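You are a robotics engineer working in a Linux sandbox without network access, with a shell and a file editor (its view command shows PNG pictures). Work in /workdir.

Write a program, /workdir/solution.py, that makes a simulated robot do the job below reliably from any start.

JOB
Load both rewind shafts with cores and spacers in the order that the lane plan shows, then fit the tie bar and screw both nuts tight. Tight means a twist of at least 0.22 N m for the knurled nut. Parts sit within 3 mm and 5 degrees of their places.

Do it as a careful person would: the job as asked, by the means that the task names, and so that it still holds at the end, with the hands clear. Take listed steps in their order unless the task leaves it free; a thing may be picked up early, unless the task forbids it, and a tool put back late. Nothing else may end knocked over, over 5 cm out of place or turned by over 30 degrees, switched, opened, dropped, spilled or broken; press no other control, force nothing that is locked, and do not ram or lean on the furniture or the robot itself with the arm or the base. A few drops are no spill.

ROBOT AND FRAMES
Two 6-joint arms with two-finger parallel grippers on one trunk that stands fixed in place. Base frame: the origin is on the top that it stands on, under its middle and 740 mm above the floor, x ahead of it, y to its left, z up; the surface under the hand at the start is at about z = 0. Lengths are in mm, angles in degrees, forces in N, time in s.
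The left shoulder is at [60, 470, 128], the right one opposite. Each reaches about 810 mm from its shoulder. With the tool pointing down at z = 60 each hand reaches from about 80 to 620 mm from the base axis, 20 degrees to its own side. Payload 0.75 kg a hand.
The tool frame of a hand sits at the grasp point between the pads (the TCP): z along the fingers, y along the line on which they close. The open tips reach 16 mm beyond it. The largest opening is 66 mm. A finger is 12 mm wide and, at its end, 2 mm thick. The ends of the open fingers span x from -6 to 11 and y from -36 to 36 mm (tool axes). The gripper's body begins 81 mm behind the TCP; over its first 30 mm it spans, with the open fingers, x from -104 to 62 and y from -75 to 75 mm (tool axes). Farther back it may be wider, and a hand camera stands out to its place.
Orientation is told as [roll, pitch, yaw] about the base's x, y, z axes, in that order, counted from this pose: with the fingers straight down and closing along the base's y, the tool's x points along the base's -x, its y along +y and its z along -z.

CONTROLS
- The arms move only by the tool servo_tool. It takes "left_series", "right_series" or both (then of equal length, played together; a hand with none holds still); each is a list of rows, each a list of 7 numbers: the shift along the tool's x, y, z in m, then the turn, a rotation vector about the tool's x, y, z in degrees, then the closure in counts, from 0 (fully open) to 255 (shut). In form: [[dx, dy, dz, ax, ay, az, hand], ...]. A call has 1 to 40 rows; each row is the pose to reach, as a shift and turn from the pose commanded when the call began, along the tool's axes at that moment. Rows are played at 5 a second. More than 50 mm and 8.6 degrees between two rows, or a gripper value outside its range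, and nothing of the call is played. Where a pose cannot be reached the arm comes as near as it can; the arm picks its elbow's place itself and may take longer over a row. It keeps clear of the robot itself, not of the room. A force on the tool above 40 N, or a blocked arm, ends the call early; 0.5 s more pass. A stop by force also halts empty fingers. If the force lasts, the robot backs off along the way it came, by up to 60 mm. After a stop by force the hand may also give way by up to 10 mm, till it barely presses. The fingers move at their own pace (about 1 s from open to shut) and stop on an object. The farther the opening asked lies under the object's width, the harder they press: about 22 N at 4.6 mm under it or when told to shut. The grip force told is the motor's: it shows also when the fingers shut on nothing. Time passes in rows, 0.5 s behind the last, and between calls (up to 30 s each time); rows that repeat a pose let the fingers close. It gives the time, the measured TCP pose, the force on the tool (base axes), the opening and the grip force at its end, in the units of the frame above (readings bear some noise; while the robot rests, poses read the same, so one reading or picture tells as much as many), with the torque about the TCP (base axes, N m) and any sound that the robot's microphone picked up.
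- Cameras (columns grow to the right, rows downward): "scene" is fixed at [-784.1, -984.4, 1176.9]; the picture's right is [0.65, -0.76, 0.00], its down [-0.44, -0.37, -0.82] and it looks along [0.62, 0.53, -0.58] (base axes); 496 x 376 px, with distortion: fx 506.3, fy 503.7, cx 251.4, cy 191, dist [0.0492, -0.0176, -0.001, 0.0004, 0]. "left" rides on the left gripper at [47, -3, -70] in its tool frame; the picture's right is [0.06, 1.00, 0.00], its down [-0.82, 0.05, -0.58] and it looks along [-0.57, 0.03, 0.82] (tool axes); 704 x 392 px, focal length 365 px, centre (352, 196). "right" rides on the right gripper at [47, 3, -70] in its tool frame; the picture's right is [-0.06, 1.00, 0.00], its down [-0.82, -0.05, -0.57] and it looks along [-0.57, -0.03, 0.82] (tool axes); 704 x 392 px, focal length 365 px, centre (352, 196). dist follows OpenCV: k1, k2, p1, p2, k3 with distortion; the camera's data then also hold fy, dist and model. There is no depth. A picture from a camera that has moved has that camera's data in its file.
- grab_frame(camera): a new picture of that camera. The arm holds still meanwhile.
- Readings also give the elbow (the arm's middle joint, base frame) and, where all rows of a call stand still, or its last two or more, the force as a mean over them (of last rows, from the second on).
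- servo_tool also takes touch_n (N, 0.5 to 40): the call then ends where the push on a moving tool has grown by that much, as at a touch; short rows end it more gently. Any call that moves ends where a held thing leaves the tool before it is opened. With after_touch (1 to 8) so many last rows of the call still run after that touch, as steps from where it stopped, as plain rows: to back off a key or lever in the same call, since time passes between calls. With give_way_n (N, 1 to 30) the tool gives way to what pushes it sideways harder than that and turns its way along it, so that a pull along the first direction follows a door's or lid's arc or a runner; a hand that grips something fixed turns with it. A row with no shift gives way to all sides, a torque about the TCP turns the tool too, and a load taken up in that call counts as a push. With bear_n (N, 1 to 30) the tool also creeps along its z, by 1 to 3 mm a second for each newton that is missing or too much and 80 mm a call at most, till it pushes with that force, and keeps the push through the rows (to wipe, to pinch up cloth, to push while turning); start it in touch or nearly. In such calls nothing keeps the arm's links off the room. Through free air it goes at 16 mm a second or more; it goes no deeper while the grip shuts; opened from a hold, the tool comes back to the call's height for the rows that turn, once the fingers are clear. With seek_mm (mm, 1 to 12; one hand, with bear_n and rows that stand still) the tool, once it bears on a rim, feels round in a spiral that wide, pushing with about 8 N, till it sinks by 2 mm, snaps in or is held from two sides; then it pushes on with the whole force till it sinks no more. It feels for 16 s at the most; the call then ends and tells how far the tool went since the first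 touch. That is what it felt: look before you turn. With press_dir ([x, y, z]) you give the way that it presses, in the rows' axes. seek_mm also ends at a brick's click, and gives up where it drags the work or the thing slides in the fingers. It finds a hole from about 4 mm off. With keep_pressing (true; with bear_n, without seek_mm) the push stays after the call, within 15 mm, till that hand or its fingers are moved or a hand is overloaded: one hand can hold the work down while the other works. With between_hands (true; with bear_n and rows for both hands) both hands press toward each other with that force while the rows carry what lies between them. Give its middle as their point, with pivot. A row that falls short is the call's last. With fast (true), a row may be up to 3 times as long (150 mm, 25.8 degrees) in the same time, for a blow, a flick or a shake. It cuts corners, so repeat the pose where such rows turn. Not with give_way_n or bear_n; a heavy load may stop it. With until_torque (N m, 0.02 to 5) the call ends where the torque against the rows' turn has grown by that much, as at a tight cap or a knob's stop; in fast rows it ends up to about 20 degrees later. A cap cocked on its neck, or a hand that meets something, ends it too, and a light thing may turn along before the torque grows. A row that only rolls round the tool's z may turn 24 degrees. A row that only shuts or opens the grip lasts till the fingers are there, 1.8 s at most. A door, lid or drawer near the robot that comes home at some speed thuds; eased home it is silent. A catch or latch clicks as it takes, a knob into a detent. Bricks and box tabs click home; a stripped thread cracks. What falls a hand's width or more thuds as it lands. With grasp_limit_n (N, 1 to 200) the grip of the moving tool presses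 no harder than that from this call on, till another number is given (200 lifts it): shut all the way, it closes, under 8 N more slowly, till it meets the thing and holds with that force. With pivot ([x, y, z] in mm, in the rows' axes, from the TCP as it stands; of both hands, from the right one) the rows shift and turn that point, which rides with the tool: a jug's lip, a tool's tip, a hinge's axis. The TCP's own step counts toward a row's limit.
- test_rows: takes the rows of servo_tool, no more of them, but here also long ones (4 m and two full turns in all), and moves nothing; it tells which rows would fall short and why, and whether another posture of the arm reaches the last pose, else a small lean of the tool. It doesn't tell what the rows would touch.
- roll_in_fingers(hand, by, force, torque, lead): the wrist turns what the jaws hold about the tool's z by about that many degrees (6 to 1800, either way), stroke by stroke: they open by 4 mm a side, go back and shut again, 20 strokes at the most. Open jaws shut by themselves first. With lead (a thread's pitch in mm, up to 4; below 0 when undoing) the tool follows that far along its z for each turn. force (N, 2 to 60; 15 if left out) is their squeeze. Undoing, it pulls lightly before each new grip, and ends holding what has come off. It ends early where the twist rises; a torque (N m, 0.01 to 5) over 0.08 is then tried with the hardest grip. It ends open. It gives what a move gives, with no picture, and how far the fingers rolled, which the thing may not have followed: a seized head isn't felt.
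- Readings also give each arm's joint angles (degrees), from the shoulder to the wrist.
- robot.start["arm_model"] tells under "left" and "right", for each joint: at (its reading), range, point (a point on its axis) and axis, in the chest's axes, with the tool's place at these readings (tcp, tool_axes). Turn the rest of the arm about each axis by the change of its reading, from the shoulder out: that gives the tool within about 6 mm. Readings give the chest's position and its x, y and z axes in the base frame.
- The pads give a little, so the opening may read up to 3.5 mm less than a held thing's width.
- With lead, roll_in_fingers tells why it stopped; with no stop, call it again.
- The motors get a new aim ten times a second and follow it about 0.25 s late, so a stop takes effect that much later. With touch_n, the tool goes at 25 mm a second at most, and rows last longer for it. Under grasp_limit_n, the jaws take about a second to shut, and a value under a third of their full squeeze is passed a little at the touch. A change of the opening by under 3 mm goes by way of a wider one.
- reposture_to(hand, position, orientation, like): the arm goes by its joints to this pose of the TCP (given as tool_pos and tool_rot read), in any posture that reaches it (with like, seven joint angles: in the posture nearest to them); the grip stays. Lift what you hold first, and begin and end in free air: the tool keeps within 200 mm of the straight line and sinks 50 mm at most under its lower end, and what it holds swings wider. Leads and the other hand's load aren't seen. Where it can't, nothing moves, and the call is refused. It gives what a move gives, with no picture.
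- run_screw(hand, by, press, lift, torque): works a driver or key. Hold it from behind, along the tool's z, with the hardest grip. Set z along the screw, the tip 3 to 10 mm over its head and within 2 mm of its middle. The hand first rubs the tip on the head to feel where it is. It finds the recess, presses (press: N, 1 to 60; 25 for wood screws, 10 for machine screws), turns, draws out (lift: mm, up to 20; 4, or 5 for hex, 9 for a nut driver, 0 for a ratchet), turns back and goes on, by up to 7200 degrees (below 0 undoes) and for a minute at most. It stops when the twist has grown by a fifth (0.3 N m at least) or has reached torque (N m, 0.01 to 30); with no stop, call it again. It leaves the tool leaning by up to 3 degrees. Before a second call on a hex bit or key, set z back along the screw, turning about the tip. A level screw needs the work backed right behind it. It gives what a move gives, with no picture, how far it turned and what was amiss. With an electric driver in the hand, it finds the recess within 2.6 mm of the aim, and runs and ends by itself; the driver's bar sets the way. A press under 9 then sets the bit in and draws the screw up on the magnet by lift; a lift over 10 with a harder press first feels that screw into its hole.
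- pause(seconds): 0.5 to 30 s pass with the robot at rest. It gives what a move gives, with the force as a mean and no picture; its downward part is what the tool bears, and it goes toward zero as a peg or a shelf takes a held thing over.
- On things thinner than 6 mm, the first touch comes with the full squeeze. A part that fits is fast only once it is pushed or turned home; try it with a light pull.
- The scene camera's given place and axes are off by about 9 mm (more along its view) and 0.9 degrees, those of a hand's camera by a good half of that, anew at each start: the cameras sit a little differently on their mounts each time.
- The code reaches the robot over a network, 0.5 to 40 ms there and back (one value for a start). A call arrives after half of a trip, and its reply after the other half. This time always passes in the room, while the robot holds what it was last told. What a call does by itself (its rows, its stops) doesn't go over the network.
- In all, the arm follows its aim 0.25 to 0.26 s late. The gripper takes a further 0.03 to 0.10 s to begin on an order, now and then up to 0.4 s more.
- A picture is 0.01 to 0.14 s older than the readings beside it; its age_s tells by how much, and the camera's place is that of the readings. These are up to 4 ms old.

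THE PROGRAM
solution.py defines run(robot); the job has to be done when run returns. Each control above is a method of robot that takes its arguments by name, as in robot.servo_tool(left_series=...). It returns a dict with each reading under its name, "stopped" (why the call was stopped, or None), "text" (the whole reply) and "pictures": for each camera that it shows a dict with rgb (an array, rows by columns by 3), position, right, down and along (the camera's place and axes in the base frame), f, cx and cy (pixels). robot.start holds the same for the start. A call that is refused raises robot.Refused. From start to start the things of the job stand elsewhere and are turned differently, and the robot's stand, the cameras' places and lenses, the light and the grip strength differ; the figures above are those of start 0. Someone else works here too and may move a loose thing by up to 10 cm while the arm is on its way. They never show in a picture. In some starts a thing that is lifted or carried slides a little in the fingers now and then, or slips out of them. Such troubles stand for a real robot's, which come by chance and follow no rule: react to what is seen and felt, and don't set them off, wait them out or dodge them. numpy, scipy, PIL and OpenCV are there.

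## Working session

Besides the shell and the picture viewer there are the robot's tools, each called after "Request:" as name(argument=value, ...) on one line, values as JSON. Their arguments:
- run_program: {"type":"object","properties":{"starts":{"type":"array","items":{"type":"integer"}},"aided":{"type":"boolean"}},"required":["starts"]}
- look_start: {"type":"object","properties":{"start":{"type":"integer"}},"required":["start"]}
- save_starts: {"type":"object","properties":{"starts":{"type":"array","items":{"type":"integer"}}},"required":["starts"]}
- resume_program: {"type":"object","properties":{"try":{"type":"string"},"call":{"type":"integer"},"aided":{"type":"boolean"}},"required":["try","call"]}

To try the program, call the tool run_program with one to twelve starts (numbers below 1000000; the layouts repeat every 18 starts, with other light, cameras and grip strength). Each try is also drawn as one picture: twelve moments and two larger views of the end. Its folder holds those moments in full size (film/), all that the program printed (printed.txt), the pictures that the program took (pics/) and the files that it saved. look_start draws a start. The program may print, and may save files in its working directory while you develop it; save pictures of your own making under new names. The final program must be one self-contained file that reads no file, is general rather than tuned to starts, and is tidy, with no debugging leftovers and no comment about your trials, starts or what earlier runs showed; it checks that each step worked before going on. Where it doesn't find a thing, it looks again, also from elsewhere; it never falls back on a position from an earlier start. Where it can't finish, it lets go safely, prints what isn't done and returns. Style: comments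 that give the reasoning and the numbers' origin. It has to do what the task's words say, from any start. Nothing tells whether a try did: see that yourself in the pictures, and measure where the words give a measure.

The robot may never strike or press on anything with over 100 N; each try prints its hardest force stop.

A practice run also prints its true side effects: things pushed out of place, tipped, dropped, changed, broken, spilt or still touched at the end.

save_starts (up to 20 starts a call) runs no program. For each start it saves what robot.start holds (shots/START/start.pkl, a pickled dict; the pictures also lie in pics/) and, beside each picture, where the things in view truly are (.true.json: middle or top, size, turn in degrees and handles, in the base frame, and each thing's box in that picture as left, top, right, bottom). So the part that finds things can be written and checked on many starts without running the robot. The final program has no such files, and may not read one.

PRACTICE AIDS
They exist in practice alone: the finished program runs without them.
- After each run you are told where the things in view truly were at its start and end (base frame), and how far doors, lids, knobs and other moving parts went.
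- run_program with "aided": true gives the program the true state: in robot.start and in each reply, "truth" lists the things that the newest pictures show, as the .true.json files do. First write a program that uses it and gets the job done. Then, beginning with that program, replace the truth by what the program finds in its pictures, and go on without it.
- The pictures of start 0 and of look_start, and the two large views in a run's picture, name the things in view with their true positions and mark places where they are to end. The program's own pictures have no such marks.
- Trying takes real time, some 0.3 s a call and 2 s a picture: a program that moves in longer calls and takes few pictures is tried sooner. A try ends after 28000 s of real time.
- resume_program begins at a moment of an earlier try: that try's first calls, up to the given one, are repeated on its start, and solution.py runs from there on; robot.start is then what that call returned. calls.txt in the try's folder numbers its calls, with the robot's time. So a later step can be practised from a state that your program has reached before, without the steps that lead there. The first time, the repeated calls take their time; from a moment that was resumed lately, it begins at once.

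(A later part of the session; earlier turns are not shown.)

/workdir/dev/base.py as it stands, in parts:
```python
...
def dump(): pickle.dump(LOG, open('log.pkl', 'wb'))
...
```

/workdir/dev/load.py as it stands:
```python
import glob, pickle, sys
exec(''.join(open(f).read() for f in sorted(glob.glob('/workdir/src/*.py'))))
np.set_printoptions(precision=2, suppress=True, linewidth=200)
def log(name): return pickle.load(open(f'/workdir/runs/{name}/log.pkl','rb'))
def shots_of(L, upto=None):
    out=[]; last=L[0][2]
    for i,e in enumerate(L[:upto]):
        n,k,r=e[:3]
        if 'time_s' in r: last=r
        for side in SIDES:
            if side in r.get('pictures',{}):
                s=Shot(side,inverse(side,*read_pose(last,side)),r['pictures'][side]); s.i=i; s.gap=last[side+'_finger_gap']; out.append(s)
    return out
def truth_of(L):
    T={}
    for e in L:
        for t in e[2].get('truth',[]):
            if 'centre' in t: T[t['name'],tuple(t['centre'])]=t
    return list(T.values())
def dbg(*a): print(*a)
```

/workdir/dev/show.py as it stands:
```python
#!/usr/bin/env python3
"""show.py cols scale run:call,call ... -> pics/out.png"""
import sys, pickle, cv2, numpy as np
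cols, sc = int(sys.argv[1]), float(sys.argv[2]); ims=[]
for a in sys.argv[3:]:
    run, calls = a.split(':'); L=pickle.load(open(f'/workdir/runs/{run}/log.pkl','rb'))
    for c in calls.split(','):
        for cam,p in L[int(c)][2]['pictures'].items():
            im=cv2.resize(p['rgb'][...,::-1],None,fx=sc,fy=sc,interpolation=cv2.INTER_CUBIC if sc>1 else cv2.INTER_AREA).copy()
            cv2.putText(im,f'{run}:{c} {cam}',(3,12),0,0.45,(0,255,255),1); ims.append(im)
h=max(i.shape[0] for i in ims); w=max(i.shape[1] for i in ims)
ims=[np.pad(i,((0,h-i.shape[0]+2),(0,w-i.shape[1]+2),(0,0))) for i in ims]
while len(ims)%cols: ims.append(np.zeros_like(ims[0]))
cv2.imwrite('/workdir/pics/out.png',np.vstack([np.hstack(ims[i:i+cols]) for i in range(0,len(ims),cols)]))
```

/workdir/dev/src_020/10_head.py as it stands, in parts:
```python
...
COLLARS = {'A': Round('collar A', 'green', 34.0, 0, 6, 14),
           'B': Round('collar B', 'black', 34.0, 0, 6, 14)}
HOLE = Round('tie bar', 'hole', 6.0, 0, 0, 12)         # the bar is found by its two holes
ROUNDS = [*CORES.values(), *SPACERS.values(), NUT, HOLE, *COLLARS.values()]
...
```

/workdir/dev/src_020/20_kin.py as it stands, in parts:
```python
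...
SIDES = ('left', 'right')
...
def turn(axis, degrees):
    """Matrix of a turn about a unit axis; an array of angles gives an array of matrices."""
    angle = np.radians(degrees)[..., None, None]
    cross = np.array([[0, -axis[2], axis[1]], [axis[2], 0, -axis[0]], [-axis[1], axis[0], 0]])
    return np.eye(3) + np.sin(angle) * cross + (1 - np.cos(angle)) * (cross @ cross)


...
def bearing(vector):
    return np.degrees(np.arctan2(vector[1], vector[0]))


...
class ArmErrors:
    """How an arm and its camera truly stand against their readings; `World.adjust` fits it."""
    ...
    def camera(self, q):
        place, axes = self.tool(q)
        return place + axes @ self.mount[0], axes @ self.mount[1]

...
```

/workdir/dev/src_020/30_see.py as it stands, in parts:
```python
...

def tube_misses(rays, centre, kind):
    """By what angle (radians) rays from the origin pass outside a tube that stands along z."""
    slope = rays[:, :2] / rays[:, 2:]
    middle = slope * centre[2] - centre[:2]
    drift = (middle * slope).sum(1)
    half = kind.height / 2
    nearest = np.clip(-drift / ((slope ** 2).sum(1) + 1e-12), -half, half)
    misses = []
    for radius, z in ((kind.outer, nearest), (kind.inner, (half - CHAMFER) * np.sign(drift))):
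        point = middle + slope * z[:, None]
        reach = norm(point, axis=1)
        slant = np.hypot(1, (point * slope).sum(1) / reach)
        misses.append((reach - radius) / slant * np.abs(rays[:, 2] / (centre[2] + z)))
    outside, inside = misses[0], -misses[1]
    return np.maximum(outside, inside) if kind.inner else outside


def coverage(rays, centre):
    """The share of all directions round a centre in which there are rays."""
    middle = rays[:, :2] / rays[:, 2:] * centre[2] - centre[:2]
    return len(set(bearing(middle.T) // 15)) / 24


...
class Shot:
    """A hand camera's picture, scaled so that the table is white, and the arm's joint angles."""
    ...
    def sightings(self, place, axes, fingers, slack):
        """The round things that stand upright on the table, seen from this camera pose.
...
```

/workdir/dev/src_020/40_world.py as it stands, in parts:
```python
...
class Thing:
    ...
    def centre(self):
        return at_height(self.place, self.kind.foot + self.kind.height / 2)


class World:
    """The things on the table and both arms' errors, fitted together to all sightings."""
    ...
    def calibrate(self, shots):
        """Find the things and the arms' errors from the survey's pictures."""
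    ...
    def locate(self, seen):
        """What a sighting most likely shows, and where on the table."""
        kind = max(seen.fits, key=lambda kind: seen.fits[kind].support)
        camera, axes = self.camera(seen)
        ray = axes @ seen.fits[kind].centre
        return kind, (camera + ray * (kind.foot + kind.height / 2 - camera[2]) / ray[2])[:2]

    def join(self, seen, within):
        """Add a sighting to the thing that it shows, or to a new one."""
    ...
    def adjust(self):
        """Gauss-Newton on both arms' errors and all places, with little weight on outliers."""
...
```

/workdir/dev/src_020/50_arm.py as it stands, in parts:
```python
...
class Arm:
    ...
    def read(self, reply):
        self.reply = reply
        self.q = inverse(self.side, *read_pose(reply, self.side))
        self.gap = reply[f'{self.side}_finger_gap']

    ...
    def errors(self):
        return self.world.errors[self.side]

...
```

View /workdir/runs/020_start21/film.png

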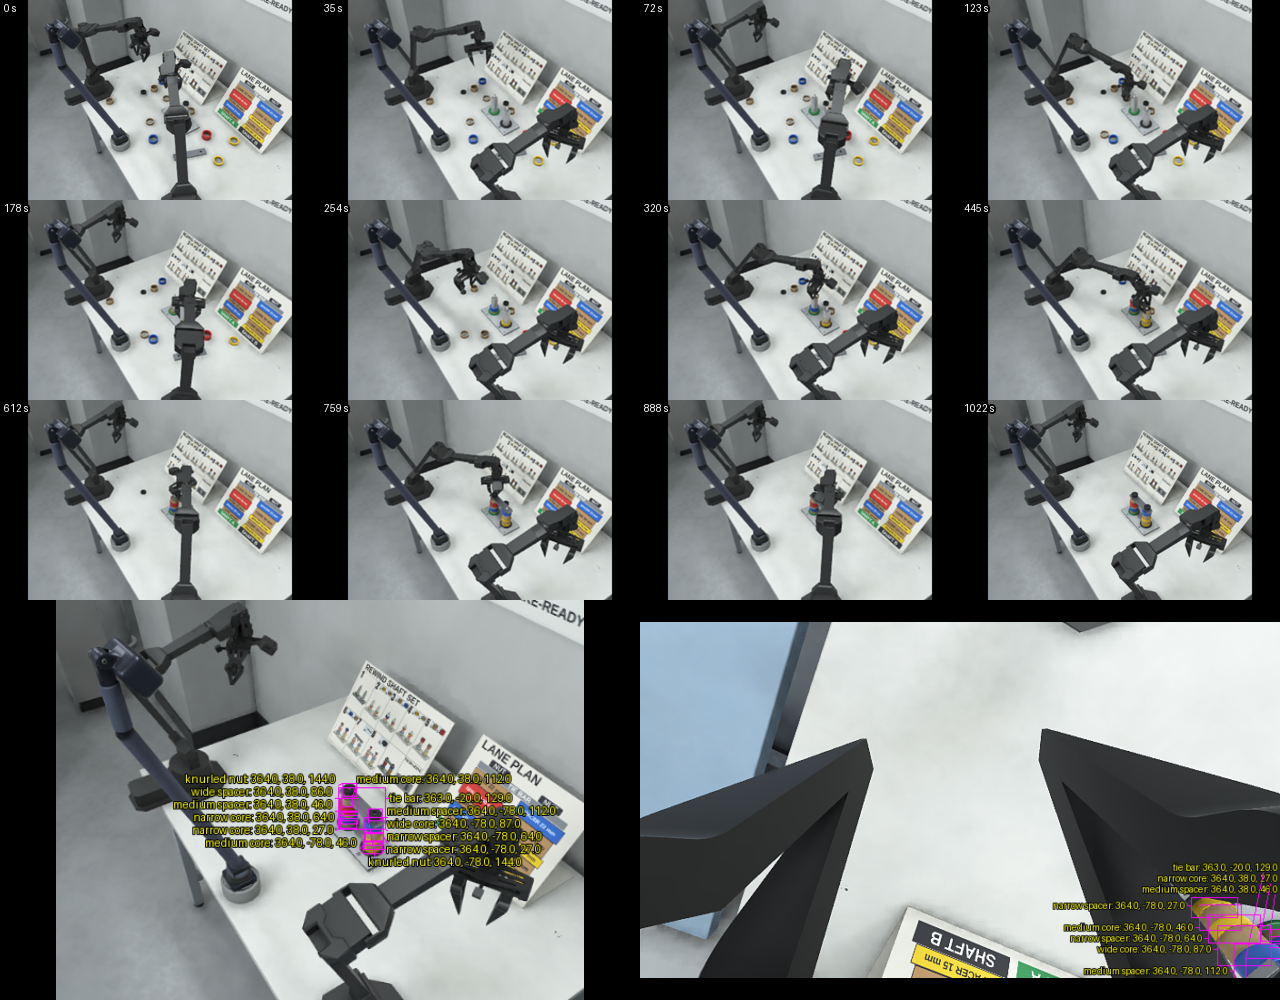

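```bash
cd /workdir && f(){ awk -v a=$2 -v b=$3 '{n=substr($1,2)+0} n>=a && n<=b' runs/$1/out.txt | cut -c1-${4:-130}; echo; }; f 020_start14 78 104 | grep -v settle; f 020_start14 140 158; f 020_start18 58 102 | grep -v settle; f 020_start19 150 170 | grep -v settle; f 020_start27 205 226 | grep -v "settle [0-9] .* [4-9][0-9].0$"
```

```text
[84 152s] gripped 49.8 26.2 [ 3.56  0.35 13.19]
[86 157s] fit spacer 15 mm [-0.67  0.03  0.99 -0.41  0.  ] 0.96
[89 161s] fit spacer 15 mm [-1.09 -0.08 -2.18 -2.89  0.02] 0.95
[93 165s] fit spacer 15 mm [ 0.2  -0.03 -3.46 -3.85  0.01] 0.99
[93 165s] NO LINE UP [ 55.93  57.31  11.49  -1.41 118.93  -4.82]
[94 165s] put down [ 255. -150.    0.] 75
[97 171s] fit spacer 15 mm [ 0.02  0.01 -0.18 -0.71  0.01] 0.9
[99 174s] fit spacer 15 mm [-0.02  0.03 -0.03 -0.06  0.  ] 0.96
[100 176s] lowered 0.0 [-0.14 -0.33  1.07] 49.4 [([254.0, -152.0, 8.0], 0)]
[103 182s] plan spacer 15 mm 6.21 [ 437.9  -312.24] right 30 8 60

[142 258s] SEATED ..################################..............................................................................
[142 258s] STEP core 22 mm on shaft B
[142 258s] plan core 22 mm 8.68 [275.91 221.32] left -45 16 -60
[146 264s]   settle 0 [-12.64  12.22  10.03   0.01  -0.01  -0.01] [ 0.01  0.42  0.03 -0.21  0.07  0.13] 136.0
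[147 266s]   settle 1 [ 0.73  0.47  1.17  0.05 -0.02 -0.14] [-0.1   0.34 -0.05 -0.16  0.23 -0.11] 133.0
[147 266s]   settle 0 [ 0.73  0.47 25.17  0.05 -0.02 -0.14] [-0.1   0.34 -0.05 -0.16  0.23 -0.11] 133.0
[148 268s]   settle 1 [ 1.09 -0.44 -0.97 -0.35 -0.04  0.23] [-0.22  0.46  0.    0.04 -0.11 -0.24] 135.0
[149 269s]   settle 2 [ 1.01 -1.62  0.04 -0.13  0.16  0.15] [-0.27  0.51 -0.07  0.27 -0.29 -0.36] 134.0
[150 270s]   settle 3 [-0.   -1.04  0.17  0.29  0.45 -0.2 ] [-0.29  0.52 -0.19  0.57 -0.17 -0.73] 134.0
[151 272s]   settle 4 [-0.24  0.15 -0.76  0.64  0.23  0.02] [-0.17  0.55 -0.18  0.24 -0.11 -0.37] 134.0
[152 275s] gripped 46.3 4.1 [ 1.3   0.44 10.67]
[154 279s] fit core 22 mm [-0.75  0.07  1.11  0.16  0.  ] 0.85
[154 279s]   settle 0 [ 0.38 -0.16 58.45 -0.73 -0.46  0.44] [-0.16  0.03  0.72  0.15 -0.62 -0.11] 37.0
[155 282s]   settle 1 [-1.53  0.01 -4.83  0.73  0.43 -0.2 ] [-0.08  0.42  0.49  0.15 -0.28 -0.15] 51.0
[156 283s]   settle 2 [ 0.51 -1.04  7.02  0.07  0.16  0.14] [-0.09  0.39 -0.21  0.19  0.19 -0.06] 49.0
[156 283s] NO LINE UP [57.8  36.39 51.74  3.18 75.22 -2.42]
[157 283s] put down [ 155. -125.    0.] -75

[62 112s] gripped 46.0 5.1 [ 3.2  -1.29 12.14]
[64 116s] fit core 15 mm [-0.66  0.09  2.35 -0.48  0.  ] 0.97
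[71 125s] fit core 15 mm [-0.02 -0.    0.2   0.59 -0.01] 0.94
[72 130s] lowered 107.0 [ 0.15 -0.83  6.94] 45.5 [([365.0, 36.0, 119.0], 15)]
[73 130s] fit core 15 mm [ 0.39  0.03  0.77 15.51  0.16] 0.86
[73 130s] TIPPED 15.51
[74 132s] lowered 140.0 [-0.56 -1.    1.11] 45.5 [([365.0, 35.0, 144.0], 15)]
[75 132s] fit core 15 mm [ 0.04 -0.02 -0.02  0.06  0.  ] 0.94
[78 136s] fit core 15 mm [-0.01 -0.03 -0.01  0.1   0.  ] 0.92
[79 141s] lowered 107.0 [ 0.32 -0.67  0.01] 45.5 [([364.0, 38.0, 111.0], 1)]
[80 141s] fit core 15 mm [ 0.07  0.05 -0.11 -0.03 -0.  ] 0.87
[81 144s] lowered 53.5 [ 0.92 -0.75  6.44] 45.5 [([364.0, 38.0, 64.0], 1)]
[84 150s] SEATED ....##################...........................................................................................
[84 150s] STEP spacer 15 mm on shaft B
[84 150s] plan spacer 15 mm 5.09 [284.72 -31.9 ] right -180 0 45
[90 164s] NOT THERE [('nut', array([ 417.95, -233.13])), ('tie bar', array([ 124.29, -147.41]))]
[93 170s] plan spacer 15 mm 6.99 [285.03 -31.51] right -180 0 45
[97 179s] NOT THERE [('tie bar', array([ 125.04, -146.83])), ('spacer 15 mm', array([282.7 , -33.55]))]
[97 179s] plan spacer 15 mm 6.79 [282.7  -33.55] right -180 0 45

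[152 287s] SEATED ..####################.....................................................................
[152 287s] STEP spacer 15 mm on shaft B
[152 287s] plan spacer 15 mm 1.66 [ 164.79 -287.64] right 45 0 60
[159 299s] SLIPPED spacer 15 mm 0.0 [ 165.08 -288.16    4.88]
[162 305s] SEATED ...........................................................................................
[164 308s] plan spacer 15 mm 3.5 [ 195.55 -248.23] right 90 0 60

[206 385s] plan core 30 mm 11.58 [238.29 349.53] left -45 24 -60
[207 385s] plan core 30 mm 11.78 [238.29 349.53] left -30 24 -60
[208 385s] plan core 30 mm 12.07 [238.29 349.53] left -90 24 -60
[212 392s]   settle 0 [ 1.23 21.39  1.37  0.24 -0.36  0.2 ] [ 0.35  0.21 -0.13 -0.54 -0.16  0.39] 151.0
[213 394s]   settle 1 [ 1.19  0.06 -0.45 -0.09 -0.1   0.17] [ 0.26  0.34 -0.15 -0.41 -0.31  0.24] 150.0
[213 394s]   settle 0 [ 1.19  0.06 23.55 -0.09 -0.1   0.17] [ 0.26  0.34 -0.15 -0.41 -0.31  0.24] 150.0
[214 395s]   settle 1 [ 0.21 -0.32 -0.32  0.01  0.18  0.34] [ 0.32  0.43 -0.18 -0.38 -0.36  0.47] 153.0
[215 399s] gripped 44.8 7.6 [ 4.57  0.61 14.33]
[218 405s] fit core 30 mm [-1.44  0.06 -2.75 -2.79 -0.11] 0.76
[218 405s]   settle 0 [ 2.04  2.24 43.88 -6.4  -3.37 -0.26] [ 0.06  0.43 -0.11 -0.07 -0.13  0.13] 36.0
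[219 407s]   settle 1 [ 1.5  -0.05  4.9  -0.59 -0.19  0.06] [-0.04  0.26 -0.28  0.03 -0.16  0.09] 19.0
[220 408s]   settle 2 [ 0.13  0.83 -4.66  0.55  0.43 -0.04] [-0.11  1.11 -1.51  0.12  0.66  0.02] 18.0
[221 410s]   settle 3 [ -1.07   1.55 -19.7    2.07   1.22   0.16] [-0.11  2.56 -2.3   0.12  1.36  0.12] 16.0
[222 412s]   settle 4 [-0.77  1.01 10.01 -0.57 -0.42 -0.37] [-0.1   1.78 -1.87  0.14  1.28 -0.1 ] 20.0
[222 412s] NO LINE UP [60.8  53.77 19.14 -2.29 90.    3.91]
[223 412s] put down [230. -75.   0.] -75
[226 416s] fit core 30 mm [ 0.99  0.07 -0.13 -8.59  0.07] 0.99
```

```bash
cd /workdir && python3 dev/show.py 2 0.9 020_start18:90,97,71,73; cat > dev/calerr.py <<'E'
# per step: the arm's belief of the held ring's place against the truth, relative to the collar
exec(open('/workdir/dev/load.py').read())
import os,re
for d in sorted(glob.glob(f'/workdir/runs/{sys.argv[1]}*')):
    name=os.path.basename(d); L=log(name); T=[t for t in truth_of(L) if t['centre'][2]<20]
    out=[]
    for n in (0,1,2,4,10):
        S=pickle.load(open(d+f'/state{n}.pkl','rb')); A=[];B=[]
        for p,there,ss in S['things']:
            c=Counter()
            for _,_,f in ss: c.update({ROUNDS[k].name:round(v[2]) for k,v in f.items()})
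            k=max(c,key=c.get)
            if 'collar' in k or 'bar' in k or len(ss)<4: continue
            t=next((t for t in T if norm(p-t['centre'][:2])<20),None)
            if t: A.append(p); B.append(t['centre'][:2])
        A=np.array(A)@[1,1j];B=np.array(B)@[1,1j]; M=np.c_[A,np.ones(len(A))]; c=np.linalg.lstsq(M,B,rcond=None)[0]
        out.append(f'{abs(c[0]):.4f} {np.sqrt(np.mean(abs(M@c-B)**2)):.2f}')
    print(name,list(S['tips']),out)
E
python3 dev/calerr.py 020; python3 - <<'E'
exec(open('/workdir/dev/load.py').read())
for n in (0,1,2,4,10):
    S=pickle.load(open(f'runs/020_start18/state{n}.pkl','rb'))
    for s in SIDES: print(n,s,S['err'][s][1])
E
```

```text
020_start14 ['left', 'right'] ['0.9938 0.40', '0.9944 0.43', '0.9952 0.41', '0.9959 0.40', '0.9970 0.37']
020_start18 ['left', 'right'] ['0.9920 0.56', '0.9927 0.58', '0.9936 0.57', '0.9942 0.56', '0.9963 0.45']
020_start19 ['left', 'right'] ['0.9944 0.43', '0.9949 0.45', '0.9951 0.46', '0.9963 0.45', '0.9970 0.48']
020_start20 ['left', 'right'] ['0.9966 0.42', '0.9972 0.43', '0.9975 0.43', '0.9977 0.40', '0.9986 0.43']
020_start21 ['left', 'right'] ['0.9947 0.49', '0.9953 0.49', '0.9958 0.47', '0.9960 0.49', '0.9971 0.55']
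020_start22 ['left', 'right'] ['0.9931 0.53', '0.9938 0.50', '0.9945 0.49', '0.9957 0.43', '0.9972 0.47']
020_start23 ['left', 'right'] ['0.9957 0.43', '0.9962 0.43', '0.9966 0.45', '0.9967 0.48', '0.9979 0.44']
020_start24 ['left', 'right'] ['0.9950 0.42', '0.9959 0.45', '0.9966 0.42', '0.9969 0.48', '0.9986 0.51']
020_start26 ['left', 'right'] ['0.9944 0.48', '0.9952 0.45', '0.9959 0.47', '0.9958 0.44', '0.9974 0.41']
020_start27 ['left', 'right'] ['0.9942 0.43', '0.9950 0.39', '0.9960 0.38', '0.9961 0.40', '0.9978 0.44']
020_start28 ['left', 'right'] ['0.9941 0.39', '0.9949 0.40', '0.9952 0.39', '0.9964 0.39', '0.9975 0.42']
020_start7 ['left', 'right'] ['0.9931 0.37', '0.9937 0.41', '0.9949 0.35', '0.9956 0.30', '0.9967 0.29']
0 left [ 0.34  0.27 -0.64 -0.   -2.27  0.57 -0.17  0.29  0.06 -0.22 -2.92  3.    6.2   0.34  0.1   3.41  3.79 -0.32  0.37 -0.1  -0.03]
0 right [-0.34  0.14 -0.29 -0.87  1.29  1.91 -0.11  0.22  0.01 -0.29  2.92 -3.    4.93  0.03  0.27 -3.53 -1.7   2.81 -0.34 -0.12  0.19]
1 left [ 0.34  0.34 -0.39  0.01 -2.43  0.59 -0.16  0.06  0.07  0.03 -2.89  2.83  5.74  0.22 -0.05  3.54  3.79 -0.35  0.38 -0.14 -0.03]
1 right [-0.33  0.15 -0.29 -0.87  1.29  1.91 -0.11  0.21  0.02 -0.27  2.89 -2.83  4.94  0.02  0.26 -3.54 -1.7   2.81 -0.34 -0.12  0.19]
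2 left [ 0.34  0.36 -0.39  0.01 -2.41  0.59 -0.15  0.05  0.05  0.05 -2.87  2.59  5.65  0.22 -0.04  3.53  3.78 -0.34  0.38 -0.14 -0.03]
2 right [-0.33  0.16 -0.46 -0.86  1.46  1.92 -0.09  0.21  0.03 -0.26  2.87 -2.59  2.94  0.03  0.18 -3.46 -1.69  2.81 -0.33 -0.16  0.19]
4 left [ 0.35  0.37 -0.39  0.01 -2.38  0.58 -0.13  0.03  0.04  0.05 -2.8   2.35  5.    0.15 -0.03  3.53  3.76 -0.31  0.37 -0.15 -0.03]
4 right [-0.31  0.16 -0.3  -0.89  1.38  1.92 -0.08  0.09  0.09 -0.14  2.8  -2.35  2.9   0.1   0.18 -3.39 -1.63  2.76 -0.32 -0.17  0.2 ]
10 left [ 0.41  0.32 -0.43 -0.01 -2.19  0.59 -0.09 -0.12 -0.04  0.3  -2.86  1.51  2.1   0.02 -0.05  3.69  3.74 -0.48  0.36 -0.18 -0.04]
10 right [-0.26  0.09 -0.35 -0.9   1.55  1.94 -0.05  0.    0.13  0.02  2.86 -1.51  1.42  0.14  0.3  -3.24 -1.68  2.59 -0.33 -0.19  0.19]
```

View /workdir/pics/out.png

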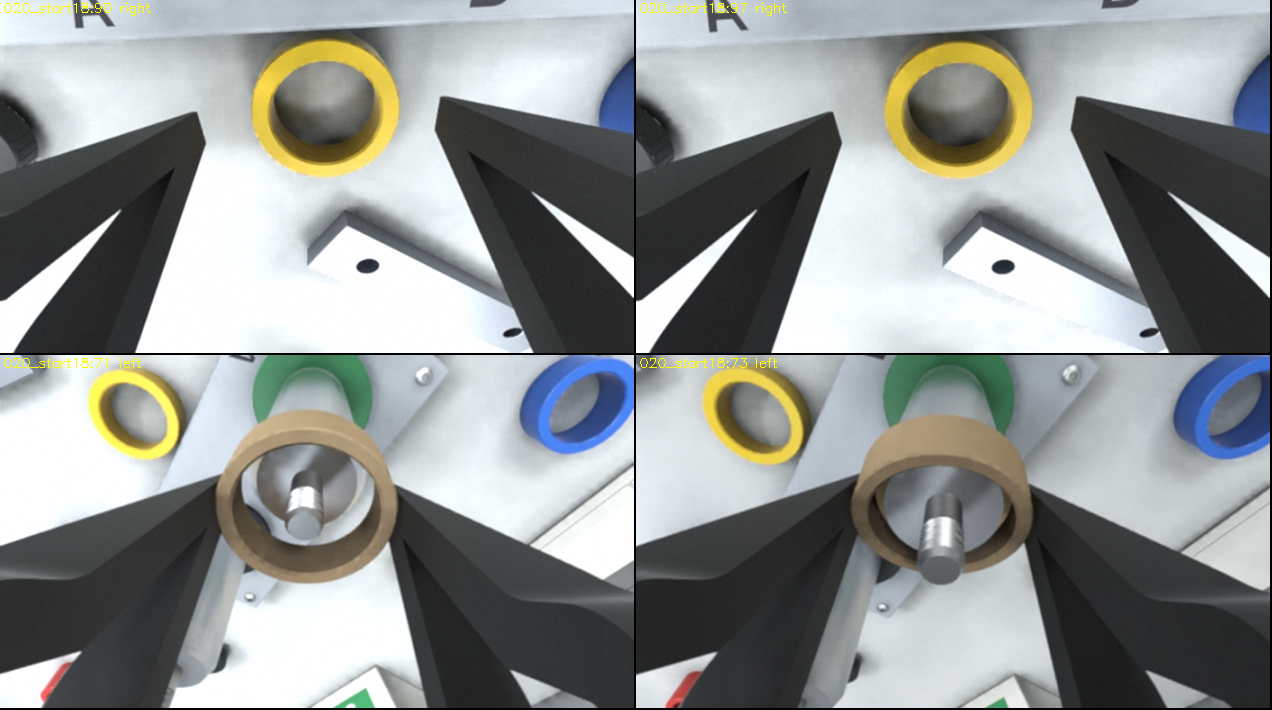

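```bash
cd /workdir && cat > dev/t12.py <<'E'
exec(open('/workdir/dev/load.py').read())
import os
_outline=outline
def outline(image,mask):
    e=_outline(image,mask)
    return e._replace(points=e.points+BIAS*e.normals) if mask.dtype==bool else e
for name in sys.argv[1:]:
    L=log(name); T=[t for t in truth_of(L) if t['centre'][2]<20]
    sh=[s for s in shots_of(L) if s.i>0 and s.gap>60]
    for BIAS in (0,0.2,0.4):
        w=World(L[0][2]); w.calibrate([s for s in sh if s.i<=51])
        def score():
            A=[];B=[]
            for th in w.things:
                if th.kind in COLLARS.values() or th.kind is HOLE or len(th.sightings)<4: continue
                t=next((t for t in T if norm(th.place-t['centre'][:2])<20),None)
                if t: A.append(th.place); B.append(t['centre'][:2])
            A=np.array(A)@[1,1j];B=np.array(B)@[1,1j]; M=np.c_[A,np.ones(len(A))]; c=np.linalg.lstsq(M,B,rcond=None)[0]
            return f'{abs(c[0]):.4f} {np.sqrt(np.mean(abs(M@c-B)**2)):.2f}'
        R=[]
        for s in sh:
            cam,ax=w.camera(s)
            if cam[2]<150:
                for one in w.sightings(s):
                    kind,place=w.locate(one); c=cam+ax@one.fits[kind].centre
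                    th=min(w.things,key=lambda t:norm(t.place-place))
                    if norm(one.fits[kind].centre)<140 and kind is not HOLE and norm(th.place-place)<8: R.append((c-th.centre)@turn(Z,bearing(ax[:,2])))
        R=np.array(R); print(name,BIAS,score(),[w.errors[s].shift[2].round(1) for s in SIDES],'close miss',R.mean(0),R.std(0),len(R), 'res',[np.median(norm(w.last[s][1],axis=1)).round(2) for s in SIDES],flush=True)
E
(python3 dev/t12.py 020_start18 020_start20 020_start7 020_start14 > /tmp/o1 &  python3 dev/t12.py 020_start21 020_start22 020_start23 020_start26 > /tmp/o2; wait); cat /tmp/o1 /tmp/o2 | sed 's/np.float64//g'
```

```text
020_start18 0 0.9920 0.56 [(6.2), (4.9)] close miss [-0.07  0.43  3.3 ] [1.33 0.88 0.77] 14 res [(1.77), (1.48)]
020_start18 0.2 0.9932 0.55 [(4.9), (4.4)] close miss [-0.02  0.38  2.85] [1.28 0.8  0.71] 14 res [(1.78), (1.44)]
020_start18 0.4 0.9949 0.52 [(3.9), (3.6)] close miss [0.01 0.27 2.42] [1.2  0.65 0.6 ] 14 res [(1.73), (1.3)]
020_start20 0 0.9966 0.42 [(3.4), (3.4)] close miss [-0.59 -0.    1.49] [0.94 0.44 0.65] 12 res [(1.34), (1.27)]
020_start20 0.2 0.9974 0.42 [(3.0), (3.0)] close miss [-0.66 -0.02  1.41] [0.86 0.41 0.65] 12 res [(1.35), (1.29)]
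020_start20 0.4 0.9984 0.42 [(2.5), (2.4)] close miss [-0.68 -0.04  1.3 ] [0.77 0.37 0.62] 12 res [(1.43), (1.38)]
020_start7 0 0.9931 0.37 [(0.6), (4.2)] close miss [ 0.56 -0.    2.13] [0.89 0.6  0.91] 11 res [(1.2), (1.5)]
020_start7 0.2 0.9941 0.37 [(0.1), (3.7)] close miss [0.59 0.01 1.89] [0.9  0.57 0.89] 11 res [(1.26), (1.53)]
020_start7 0.4 0.9953 0.35 [(-0.4), (2.7)] close miss [0.53 0.03 1.67] [0.92 0.54 1.  ] 11 res [(1.36), (1.55)]
020_start14 0 0.9938 0.40 [(5.2), (3.5)] close miss [-0.19  0.11  1.98] [0.88 0.72 0.58] 12 res [(1.5), (1.33)]
020_start14 0.2 0.9946 0.40 [(4.8), (3.0)] close miss [-0.23  0.12  1.82] [0.88 0.67 0.69] 12 res [(1.46), (1.3)]
020_start14 0.4 0.9959 0.40 [(4.0), (2.4)] close miss [-0.28  0.08  1.68] [0.92 0.54 0.66] 12 res [(1.53), (1.36)]
020_start21 0 0.9947 0.49 [(2.4), (2.8)] close miss [ 0.43 -0.1   1.95] [1.15 0.64 0.77] 10 res [(1.12), (1.15)]
020_start21 0.2 0.9956 0.48 [(1.9), (2.4)] close miss [ 0.45 -0.07  1.66] [1.09 0.55 0.78] 10 res [(1.23), (1.21)]
020_start21 0.4 0.9965 0.47 [(1.6), (2.0)] close miss [ 0.38 -0.04  1.47] [1.   0.46 0.73] 10 res [(1.39), (1.46)]
020_start22 0 0.9931 0.53 [(4.3), (3.3)] close miss [-0.11  0.25  2.81] [1.14 0.84 0.8 ] 12 res [(1.5), (1.21)]
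020_start22 0.2 0.9942 0.52 [(4.1), (2.8)] close miss [-0.05  0.22  2.36] [1.03 0.72 0.78] 12 res [(1.44), (1.21)]
020_start22 0.4 0.9957 0.51 [(3.5), (2.3)] close miss [-0.05  0.19  1.86] [0.92 0.55 0.87] 12 res [(1.38), (1.29)]
020_start23 0 0.9957 0.43 [(2.8), (3.9)] close miss [-0.17 -0.1   1.54] [0.69 0.59 0.31] 11 res [(1.22), (0.95)]
020_start23 0.2 0.9969 0.43 [(2.4), (3.4)] close miss [-0.21 -0.11  1.25] [0.61 0.55 0.37] 11 res [(1.25), (1.01)]
020_start23 0.4 0.9978 0.42 [(1.9), (3.0)] close miss [-0.26 -0.11  1.15] [0.44 0.48 0.43] 11 res [(1.38), (1.29)]
020_start26 0 0.9944 0.48 [(2.9), (1.3)] close miss [-0.16 -0.1   2.14] [1.13 0.28 0.96] 12 res [(1.25), (1.25)]
020_start26 0.2 0.9953 0.46 [(2.5), (0.7)] close miss [-0.09 -0.11  1.85] [1.03 0.26 0.96] 12 res [(1.35), (1.2)]
020_start26 0.4 0.9965 0.45 [(2.0), (0.2)] close miss [-0.1  -0.11  1.57] [0.84 0.24 0.85] 12 res [(1.56), (1.33)]
```

```bash
cd /workdir && python3 - <<'E'
s=open('dev/t12.py').read()
s=s.replace("for BIAS in (0,0.2,0.4):","for BIAS,SC in ((0,0.994),(0,0.988),(0.15,0.992)):").replace("print(name,BIAS,","print(name,BIAS,SC,")
s=s.replace("for name in sys","""_fu=Shot.fit_upright
def fu(*a):
    f=_fu(*a)
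    return f and f._replace(centre=f.centre*SC)
Shot.fit_upright=fu
for name in sys""")
s+='''
        if SC==0.994:
            K={}
            for th in w.things:
                for one in th.sightings:
                    if th.kind in one.fits:
                        cam,ax=w.camera(one); K.setdefault(th.kind.name,[]).append(norm(one.fits[th.kind].centre)/norm(th.centre-cam))
            print('   ',{k:round(100*float(np.median(v))-100,1) for k,v in sorted(K.items())})
'''
open('dev/t12.py','w').write(s)
E
(python3 dev/t12.py 020_start18 020_start20 020_start7 020_start14 > /tmp/o1 &  python3 dev/t12.py 020_start21 020_start22 020_start23 020_start26 > /tmp/o2; wait); cat /tmp/o1 /tmp/o2 | sed 's/np.float64//g'
```

```text
020_start18 0 0.994 0.9947 0.52 [(4.6), (3.2)] close miss [-0.13  0.27  2.46] [1.05 0.66 0.8 ] 14 res [(1.52), (1.22)]
    {'collar A': 0.1, 'collar B': -0.5, 'core 15 mm': 1.6, 'core 22 mm': 2.7, 'core 30 mm': 0.9, 'nut': -0.0, 'spacer 15 mm': 0.5, 'spacer 22 mm': 1.4, 'spacer 30 mm': 1.0, 'tie bar': 7.3}
020_start18 0 0.988 0.9976 0.49 [(3.0), (1.4)] close miss [-0.21  0.12  1.66] [0.78 0.4  0.82] 14 res [(1.17), (1.04)]
020_start18 0.15 0.992 0.9965 0.50 [(3.2), (2.3)] close miss [-0.17  0.2   1.97] [0.94 0.52 0.73] 14 res [(1.43), (1.17)]
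020_start20 0 0.994 0.9991 0.40 [(1.9), (1.8)] close miss [-0.51 -0.04  0.87] [0.67 0.31 0.63] 12 res [(1.09), (1.12)]
    {'collar A': -0.4, 'collar B': -0.4, 'core 15 mm': 1.3, 'core 22 mm': 1.5, 'core 30 mm': 0.9, 'nut': -1.7, 'spacer 15 mm': -0.2, 'spacer 22 mm': 0.4, 'spacer 30 mm': 0.8, 'tie bar': -0.6}
020_start20 0 0.988 1.0016 0.41 [(0.2), (0.3)] close miss [-0.51 -0.09  0.35] [0.41 0.21 0.56] 12 res [(0.91), (1.12)]
020_start20 0.15 0.992 1.0005 0.41 [(1.0), (1.0)] close miss [-0.56 -0.07  0.64] [0.54 0.25 0.63] 12 res [(1.05), (1.22)]
020_start7 0 0.994 0.9960 0.34 [(-0.5), (2.3)] close miss [0.45 0.05 1.32] [0.72 0.49 0.78] 11 res [(1.07), (1.31)]
    {'collar A': -0.3, 'collar B': -0.4, 'core 15 mm': 0.9, 'core 22 mm': 2.2, 'core 30 mm': 0.3, 'nut': -0.5, 'spacer 15 mm': 0.2, 'spacer 22 mm': 1.3, 'spacer 30 mm': 1.1, 'tie bar': 2.7}
020_start7 0 0.988 0.9988 0.32 [(-1.6), (0.5)] close miss [0.3  0.1  0.55] [0.66 0.4  0.73] 11 res [(0.96), (1.12)]
020_start7 0.15 0.992 0.9975 0.33 [(-1.1), (1.4)] close miss [0.41 0.07 0.92] [0.72 0.44 0.77] 11 res [(1.07), (1.24)]
020_start14 0 0.994 0.9966 0.38 [(3.3), (1.8)] close miss [-0.19  0.08  1.21] [0.67 0.49 0.69] 12 res [(1.3), (1.02)]
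    {'collar A': -0.6, 'collar B': -0.5, 'core 15 mm': 0.9, 'core 22 mm': 1.6, 'core 30 mm': 1.6, 'nut': -0.8, 'spacer 15 mm': 0.3, 'spacer 22 mm': 0.9, 'spacer 30 mm': 1.1, 'tie bar': -0.8}
020_start14 0 0.988 0.9993 0.37 [(1.6), (0.2)] close miss [-0.23  0.05  0.45] [0.54 0.3  0.83] 12 res [(1.25), (0.85)]
020_start14 0.15 0.992 0.9981 0.38 [(2.4), (0.9)] close miss [-0.26  0.07  0.85] [0.63 0.39 0.83] 12 res [(1.3), (0.96)]
020_start21 0 0.994 0.9974 0.47 [(1.1), (1.3)] close miss [ 0.33 -0.02  1.14] [0.9  0.38 0.7 ] 10 res [(0.92), (1.01)]
    {'collar A': -0.5, 'collar B': -0.4, 'core 15 mm': 0.7, 'core 22 mm': 1.9, 'core 30 mm': 0.6, 'nut': -1.2, 'spacer 15 mm': 0.3, 'spacer 22 mm': 0.7, 'spacer 30 mm': 0.5, 'tie bar': -0.7}
020_start21 0 0.988 1.0002 0.45 [(-0.3), (-0.2)] close miss [0.22 0.04 0.33] [0.7  0.19 0.66] 10 res [(1.0), (0.95)]
020_start21 0.15 0.992 0.9990 0.46 [(0.2), (0.2)] close miss [0.35 0.04 0.65] [0.8  0.24 0.68] 10 res [(1.14), (1.12)]
020_start22 0 0.994 0.9958 0.50 [(3.0), (1.7)] close miss [-0.23  0.2   1.99] [0.79 0.55 0.78] 12 res [(1.29), (0.98)]
    {'collar A': 0.1, 'collar B': -0.5, 'core 15 mm': 0.8, 'core 22 mm': 1.7, 'core 30 mm': 2.0, 'nut': -0.5, 'spacer 15 mm': 0.5, 'spacer 22 mm': 1.1, 'spacer 30 mm': 0.9, 'tie bar': 3.0}
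020_start22 0 0.988 0.9985 0.48 [(1.7), (0.2)] close miss [-0.38  0.15  1.19] [0.5  0.3  0.79] 12 res [(1.17), (0.89)]
020_start22 0.15 0.992 0.9975 0.49 [(2.4), (0.9)] close miss [-0.24  0.16  1.42] [0.63 0.38 0.78] 12 res [(1.26), (0.98)]
020_start23 0 0.994 0.9986 0.41 [(1.2), (2.1)] close miss [-0.27 -0.13  0.81] [0.54 0.44 0.32] 11 res [(1.05), (0.88)]
    {'collar A': -0.3, 'collar B': -0.5, 'core 15 mm': 0.9, 'core 22 mm': 0.8, 'core 30 mm': 0.2, 'nut': -1.1, 'spacer 15 mm': -0.2, 'spacer 22 mm': 0.9, 'spacer 30 mm': 1.0, 'tie bar': -0.6}
020_start23 0 0.988 1.0015 0.40 [(-0.3), (0.3)] close miss [-0.39 -0.17  0.08] [0.54 0.35 0.35] 11 res [(1.0), (0.84)]
020_start23 0.15 0.992 1.0003 0.40 [(0.4), (1.1)] close miss [-0.34 -0.15  0.37] [0.5  0.4  0.37] 11 res [(1.09), (0.96)]
020_start26 0 0.994 0.9972 0.45 [(1.5), (-0.6)] close miss [-0.07 -0.09  1.33] [0.79 0.24 0.95] 12 res [(1.01), (1.1)]
    {'collar A': -0.5, 'collar B': -0.5, 'core 15 mm': 0.8, 'core 22 mm': 1.9, 'core 30 mm': 1.9, 'nut': -1.3, 'spacer 15 mm': 0.6, 'spacer 22 mm': 0.5, 'spacer 30 mm': 0.0, 'tie bar': -0.7}
020_start26 0 0.988 1.0000 0.44 [(0.0), (-2.5)] close miss [ 0.   -0.09  0.5 ] [0.56 0.26 0.97] 12 res [(0.99), (0.93)]
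020_start26 0.15 0.992 0.9988 0.44 [(0.7), (-1.7)] close miss [-0.01 -0.1   0.87] [0.65 0.24 0.95] 12 res [(1.13), (1.04)]
```

```bash
cd /workdir && cat > dev/t13.py <<'E'
# range bias: calibrate on bearings only (range weight small), then compare ranges
exec(open('/workdir/dev/load.py').read())
_fu=Shot.fit_upright
def fu(*a):
    f=_fu(*a)
    if not f: return f
    C=np.linalg.inv(f.weight.T@f.weight)+np.outer(f.centre,f.centre)*0.05**2
    return f._replace(weight=np.linalg.inv(np.linalg.cholesky(C)))
Shot.fit_upright=fu
rows=[]
for name in sys.argv[2:]:
    L=log(name); T=[t for t in truth_of(L) if t['centre'][2]<20]
    sh=[s for s in shots_of(L) if s.i>0 and s.gap>60]
    w=World(L[0][2]); w.calibrate([s for s in sh if s.i<=51])
    _j=World.join
    for s in sh:
        if s.i>53:
            for one in w.sightings(s):
                k,p=w.locate(one)
                if any(norm(t.place-p)<6 and t.kind.colour==k.colour for t in w.things): w.join(one,6)
    w.adjust(); w.adjust()
    A=[];B=[]
    for th in w.things:
        t=next((t for t in T if norm(th.place-t['centre'][:2])<20),None)
        if t and len(th.sightings)>3: A.append(th.place); B.append(t['centre'][:2])
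        for one in th.sightings:
            if th.kind in one.fits:
                cam,ax=w.camera(one); d=th.centre-cam
                rows.append((ROUNDS.index(th.kind),norm(d),np.degrees(np.arccos(-d[2]/norm(d))),norm(one.fits[th.kind].centre)/norm(d)*100-100))
    A=np.array(A)@[1,1j];B=np.array(B)@[1,1j]; M=np.c_[A,np.ones(len(A))]; c=np.linalg.lstsq(M,B,rcond=None)[0]
    print(name,abs(c[0]).round(4),[w.errors[s].values[6:13] for s in SIDES])
pickle.dump(rows,open(sys.argv[1],'wb'))
E
(python3 dev/t13.py /tmp/r1 020_start18 020_start20 020_start7 020_start14 > /tmp/o1 &  python3 dev/t13.py /tmp/r2 020_start21 020_start22 020_start23 020_start26 > /tmp/o2; wait); cat /tmp/o1 /tmp/o2; python3 - <<'E'
exec(open('/workdir/dev/load.py').read())
R=np.array(pickle.load(open('/tmp/r1','rb'))+pickle.load(open('/tmp/r2','rb')))
for k,kind in enumerate(ROUNDS):
    r=R[R[:,0]==k]; out=[]
    for m in (r[:,1]<150,(r[:,1]>150)&(r[:,2]<15),(r[:,1]>150)&(r[:,2]>15)&(r[:,2]<30),(r[:,1]>150)&(r[:,2]>30)&(r[:,2]<45),(r[:,1]>150)&(r[:,2]>45)):
        out.append(f'{np.median(r[m,3]):5.1f} ({m.sum():3d})' if m.any() else '     -     ')
    print(f'{kind.name:14s}',*out)
E
```

```text
020_start18 1.0006 [array([-0.02, -0.05, -0.12,  0.16, -2.75, -0.18,  0.55]), array([ 0.  ,  0.  ,  0.14, -0.03,  2.75,  0.18, -0.74])]
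020_start20 1.0011 [array([-0.01,  0.09, -0.14, -0.07, -0.19, -1.82, -0.15]), array([ 0.  ,  0.02,  0.03, -0.23,  0.19,  1.82,  0.94])]
020_start7 0.9998 [array([-0.  , -0.03,  0.05,  0.04, -0.54, -0.41,  0.49]), array([-0.  , -0.02, -0.14,  0.03,  0.54,  0.41,  0.48])]
020_start14 1.0005 [array([ 0.  , -0.01,  0.08, -0.  , -0.72, -1.21,  0.62]), array([ 0.01,  0.05, -0.02,  0.03,  0.72,  1.21, -0.29])]
020_start21 1.0 [array([-0.01, -0.14, -0.02,  0.07,  0.95, -2.34,  0.  ]), array([-0.  , -0.04,  0.09,  0.12, -0.95,  2.34, -0.09])]
020_start22 1.0001 [array([-0.01, -0.02, -0.04,  0.07, -0.94, -1.9 , -0.09]), array([ 0.02,  0.05, -0.  , -0.18,  0.94,  1.9 , -0.12])]
020_start23 1.0002 [array([ 0.01, -0.06, -0.06,  0.03,  3.39,  0.96,  0.22]), array([ 0.01, -0.06,  0.19,  0.19, -3.39, -0.96,  0.25])]
020_start26 1.0003 [array([ 0.04,  0.03, -0.05,  0.1 ,  4.57,  1.93, -0.67]), array([-0.01, -0.01,  0.02,  0.05, -4.57, -1.93, -0.84])]
core 15 mm       0.7 ( 15)   0.0 ( 15)   1.0 ( 48)   2.3 ( 59)   2.2 ( 36)
core 22 mm       0.8 ( 16)   0.9 (  5)   1.2 ( 30)   2.7 ( 54)   3.3 ( 66)
core 30 mm       2.2 (  7)   0.3 (  8)   1.0 ( 21)   2.2 ( 31)   4.6 ( 25)
spacer 15 mm     1.0 ( 17)   0.4 ( 22)   0.7 ( 51)   1.6 ( 50)   3.0 ( 63)
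spacer 22 mm     0.8 ( 16)   0.6 ( 10)   1.1 ( 42)   1.9 ( 71)   2.9 ( 79)
spacer 30 mm     0.7 (  8)   0.9 (  8)   1.5 ( 16)   2.2 ( 37)   1.2 ( 32)
nut              0.3 ( 15)  -0.5 ( 17)   0.3 ( 61)   0.1 (111)  -0.7 ( 80)
tie bar             -        2.0 (  6)   0.2 ( 25)   1.4 (121)   0.3 ( 94)
collar A            -           -        0.5 ( 25)   0.7 ( 84)   0.9 ( 48)
collar B            -       -0.0 (  2)   0.4 ( 35)   0.6 ( 81)   0.6 ( 41)
```

```bash
cd /workdir && cat > dev/t12.py <<'E'
exec(open('/workdir/dev/load.py').read())
src=open('/workdir/src/30_see.py').read()
src=src[src.index('def tube_misses'):src.index('def coverage')].replace("-half, half)","-half+OC*bool(kind.inner), half-OC*bool(kind.inner))")
exec(src)
_fu=Shot.fit_upright
def fu(*a):
    f=_fu(*a)
    if not f: return f
    C=np.linalg.inv(f.weight.T@f.weight)+np.outer(f.centre,f.centre)*RS**2
    return f._replace(weight=np.linalg.inv(np.linalg.cholesky(C)))
Shot.fit_upright=fu
S0=ArmErrors.SPREAD.copy()
for name in sys.argv[1:]:
    L=log(name); T=[t for t in truth_of(L) if t['centre'][2]<20]
    sh=[s for s in shots_of(L) if s.i>0 and s.gap>60]
    for OC,RS,tight in ((1.2,0,0),(1.2,0.02,1),(0.8,0.02,1),(0,0.05,1)):
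        ArmErrors.SPREAD=S0.copy()
        if tight: ArmErrors.SPREAD[[6,7,8,9,12]]=0.03,0.08,0.2,0.2,1
        w=World(L[0][2]); w.calibrate([s for s in sh if s.i<=51])
        def score():
            A=[];B=[];wrong=0;ratio=0
            for th in w.things:
                if th.kind in COLLARS.values() or th.kind is HOLE: continue
                t=next((t for t in T if norm(th.place-t['centre'][:2])<20),None)
                if t: A.append(th.place); B.append(t['centre'][:2]); wrong+=abs(t['centre'][2]-th.centre[2])>2.5
                if len(th.support)>1: a,b=th.support.most_common(2); ratio=max(ratio,b[1]/a[1])
            A=np.array(A)@[1,1j];B=np.array(B)@[1,1j]; M=np.c_[A,np.ones(len(A))]; c=np.linalg.lstsq(M,B,rcond=None)[0]
            return f'{abs(c[0]):.4f} {np.sqrt(np.mean(abs(M@c-B)**2)):.2f} n{len(w.things)} w{wrong} r{ratio:.2f}'
        R=[]
        for s in sh:
            cam,ax=w.camera(s)
            if cam[2]<150:
                for one in w.sightings(s):
                    kind,place=w.locate(one); c=cam+ax@one.fits[kind].centre
                    th=min(w.things,key=lambda t:norm(t.place-place))
                    if norm(one.fits[kind].centre)<140 and kind is not HOLE and norm(th.place-place)<8: R.append((c-th.centre)@turn(Z,bearing(ax[:,2])))
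        R=np.array(R); print(name[4:],OC,RS,score(),'close miss',R.mean(0),R.std(0),len(R),flush=True)
E
(python3 dev/t12.py 020_start18 020_start20 020_start7 020_start14 > /tmp/o1 &  python3 dev/t12.py 020_start21 020_start22 020_start23 020_start26 > /tmp/o2; wait); cat /tmp/o1 /tmp/o2 | sort -k2,3 -s
```

```text
start18 0 0.05 1.0006 0.46 n15 w0 r0.71 close miss [ 0.88 -0.04 -1.11] [0.87 0.24 0.61] 14
start20 0 0.05 1.0014 0.38 n16 w0 r0.33 close miss [ 0.16 -0.03 -0.84] [0.48 0.18 0.57] 12
start7 0 0.05 0.9998 0.27 n16 w0 r0.74 close miss [ 1.1   0.17 -0.85] [0.75 0.34 0.58] 11
start14 0 0.05 1.0005 0.36 n16 w0 r0.69 close miss [ 0.88 -0.04 -1.38] [0.78 0.23 0.73] 12
start21 0 0.05 0.9997 0.43 n16 w0 r0.62 close miss [ 0.87 -0.04 -0.61] [0.84 0.2  0.49] 10
start22 0 0.05 0.9995 0.44 n16 w0 r0.66 close miss [ 0.41  0.1  -0.51] [0.59 0.23 0.58] 12
start23 0 0.05 1.0008 0.40 n16 w0 r0.56 close miss [ 0.33 -0.11 -0.81] [0.61 0.27 0.32] 11
start26 0 0.05 0.9999 0.41 n16 w0 r0.64 close miss [ 0.45 -0.1  -0.54] [0.49 0.27 0.77] 12
start18 0.8 0.02 0.9997 0.45 n15 w0 r0.75 close miss [0.48 0.04 0.15] [0.96 0.29 1.19] 14
start20 0.8 0.02 1.0011 0.39 n16 w0 r0.64 close miss [-0.18 -0.04  0.19] [0.37 0.21 0.28] 12
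start7 0.8 0.02 0.9993 0.27 n16 w0 r0.81 close miss [0.53 0.13 0.37] [0.41 0.37 0.37] 11
start14 0.8 0.02 1.0000 0.37 n16 w0 r0.81 close miss [ 0.18 -0.01 -0.03] [0.32 0.24 0.73] 12
start21 0.8 0.02 0.9996 0.43 n16 w0 r0.78 close miss [ 0.47 -0.05  0.3 ] [0.4  0.22 0.56] 10
start22 0.8 0.02 0.9988 0.45 n16 w0 r0.77 close miss [-0.12  0.1   0.75] [0.34 0.26 0.76] 12
start23 0.8 0.02 1.0003 0.41 n16 w0 r0.61 close miss [ 0.07 -0.11  0.02] [0.35 0.28 0.34] 11
start26 0.8 0.02 0.9996 0.42 n16 w0 r0.75 close miss [ 0.03 -0.12  0.41] [0.42 0.26 0.79] 12
start18 1.2 0 0.9969 0.47 n15 w0 r0.67 close miss [0.08 0.22 2.05] [1.95 0.53 2.46] 14
start20 1.2 0 1.0007 0.40 n16 w0 r0.69 close miss [-0.29 -0.1   0.46] [0.36 0.21 1.32] 12
start7 1.2 0 0.9980 0.31 n16 w0 r0.89 close miss [0.69 0.07 0.85] [1.23 0.51 1.38] 11
start14 1.2 0 0.9987 0.37 n16 w0 r0.85 close miss [-0.44  0.05  1.12] [0.4  0.34 1.15] 12
start21 1.2 0 0.9994 0.43 n16 w0 r0.84 close miss [ 0.66 -0.09  0.56] [1.46 0.27 1.69] 10
start22 1.2 0 0.9971 0.50 n16 w0 r0.85 close miss [-0.57  0.15  2.37] [0.74 0.43 1.23] 12
start23 1.2 0 1.0002 0.40 n16 w0 r0.72 close miss [-0.13 -0.14  0.14] [0.4  0.41 1.08] 11
start26 1.2 0 0.9989 0.42 n16 w0 r0.78 close miss [ 0.05 -0.09  1.13] [0.73 0.24 1.22] 12
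start18 1.2 0.02 1.0001 0.45 n15 w0 r0.76 close miss [0.38 0.06 0.43] [2.   0.31 2.32] 14
start20 1.2 0.02 1.0013 0.39 n16 w0 r0.69 close miss [-0.23 -0.08  0.14] [0.37 0.21 1.31] 12
start7 1.2 0.02 0.9996 0.26 n16 w0 r0.89 close miss [0.72 0.12 0.34] [1.21 0.37 1.27] 11
start14 1.2 0.02 1.0002 0.37 n16 w0 r0.85 close miss [-0.01 -0.01  0.26] [0.34 0.24 1.01] 12
start21 1.2 0.02 1.0000 0.43 n16 w0 r0.85 close miss [ 0.63 -0.08  0.29] [1.47 0.26 1.67] 10
start22 1.2 0.02 0.9991 0.45 n16 w0 r0.82 close miss [-0.43  0.08  1.36] [0.58 0.25 1.05] 12
start23 1.2 0.02 1.0006 0.41 n16 w0 r0.73 close miss [ 0.02 -0.12 -0.04] [0.39 0.29 1.17] 11
start26 1.2 0.02 0.9998 0.41 n16 w0 r0.78 close miss [-0.06 -0.12  0.65] [0.55 0.27 1.16] 12
```

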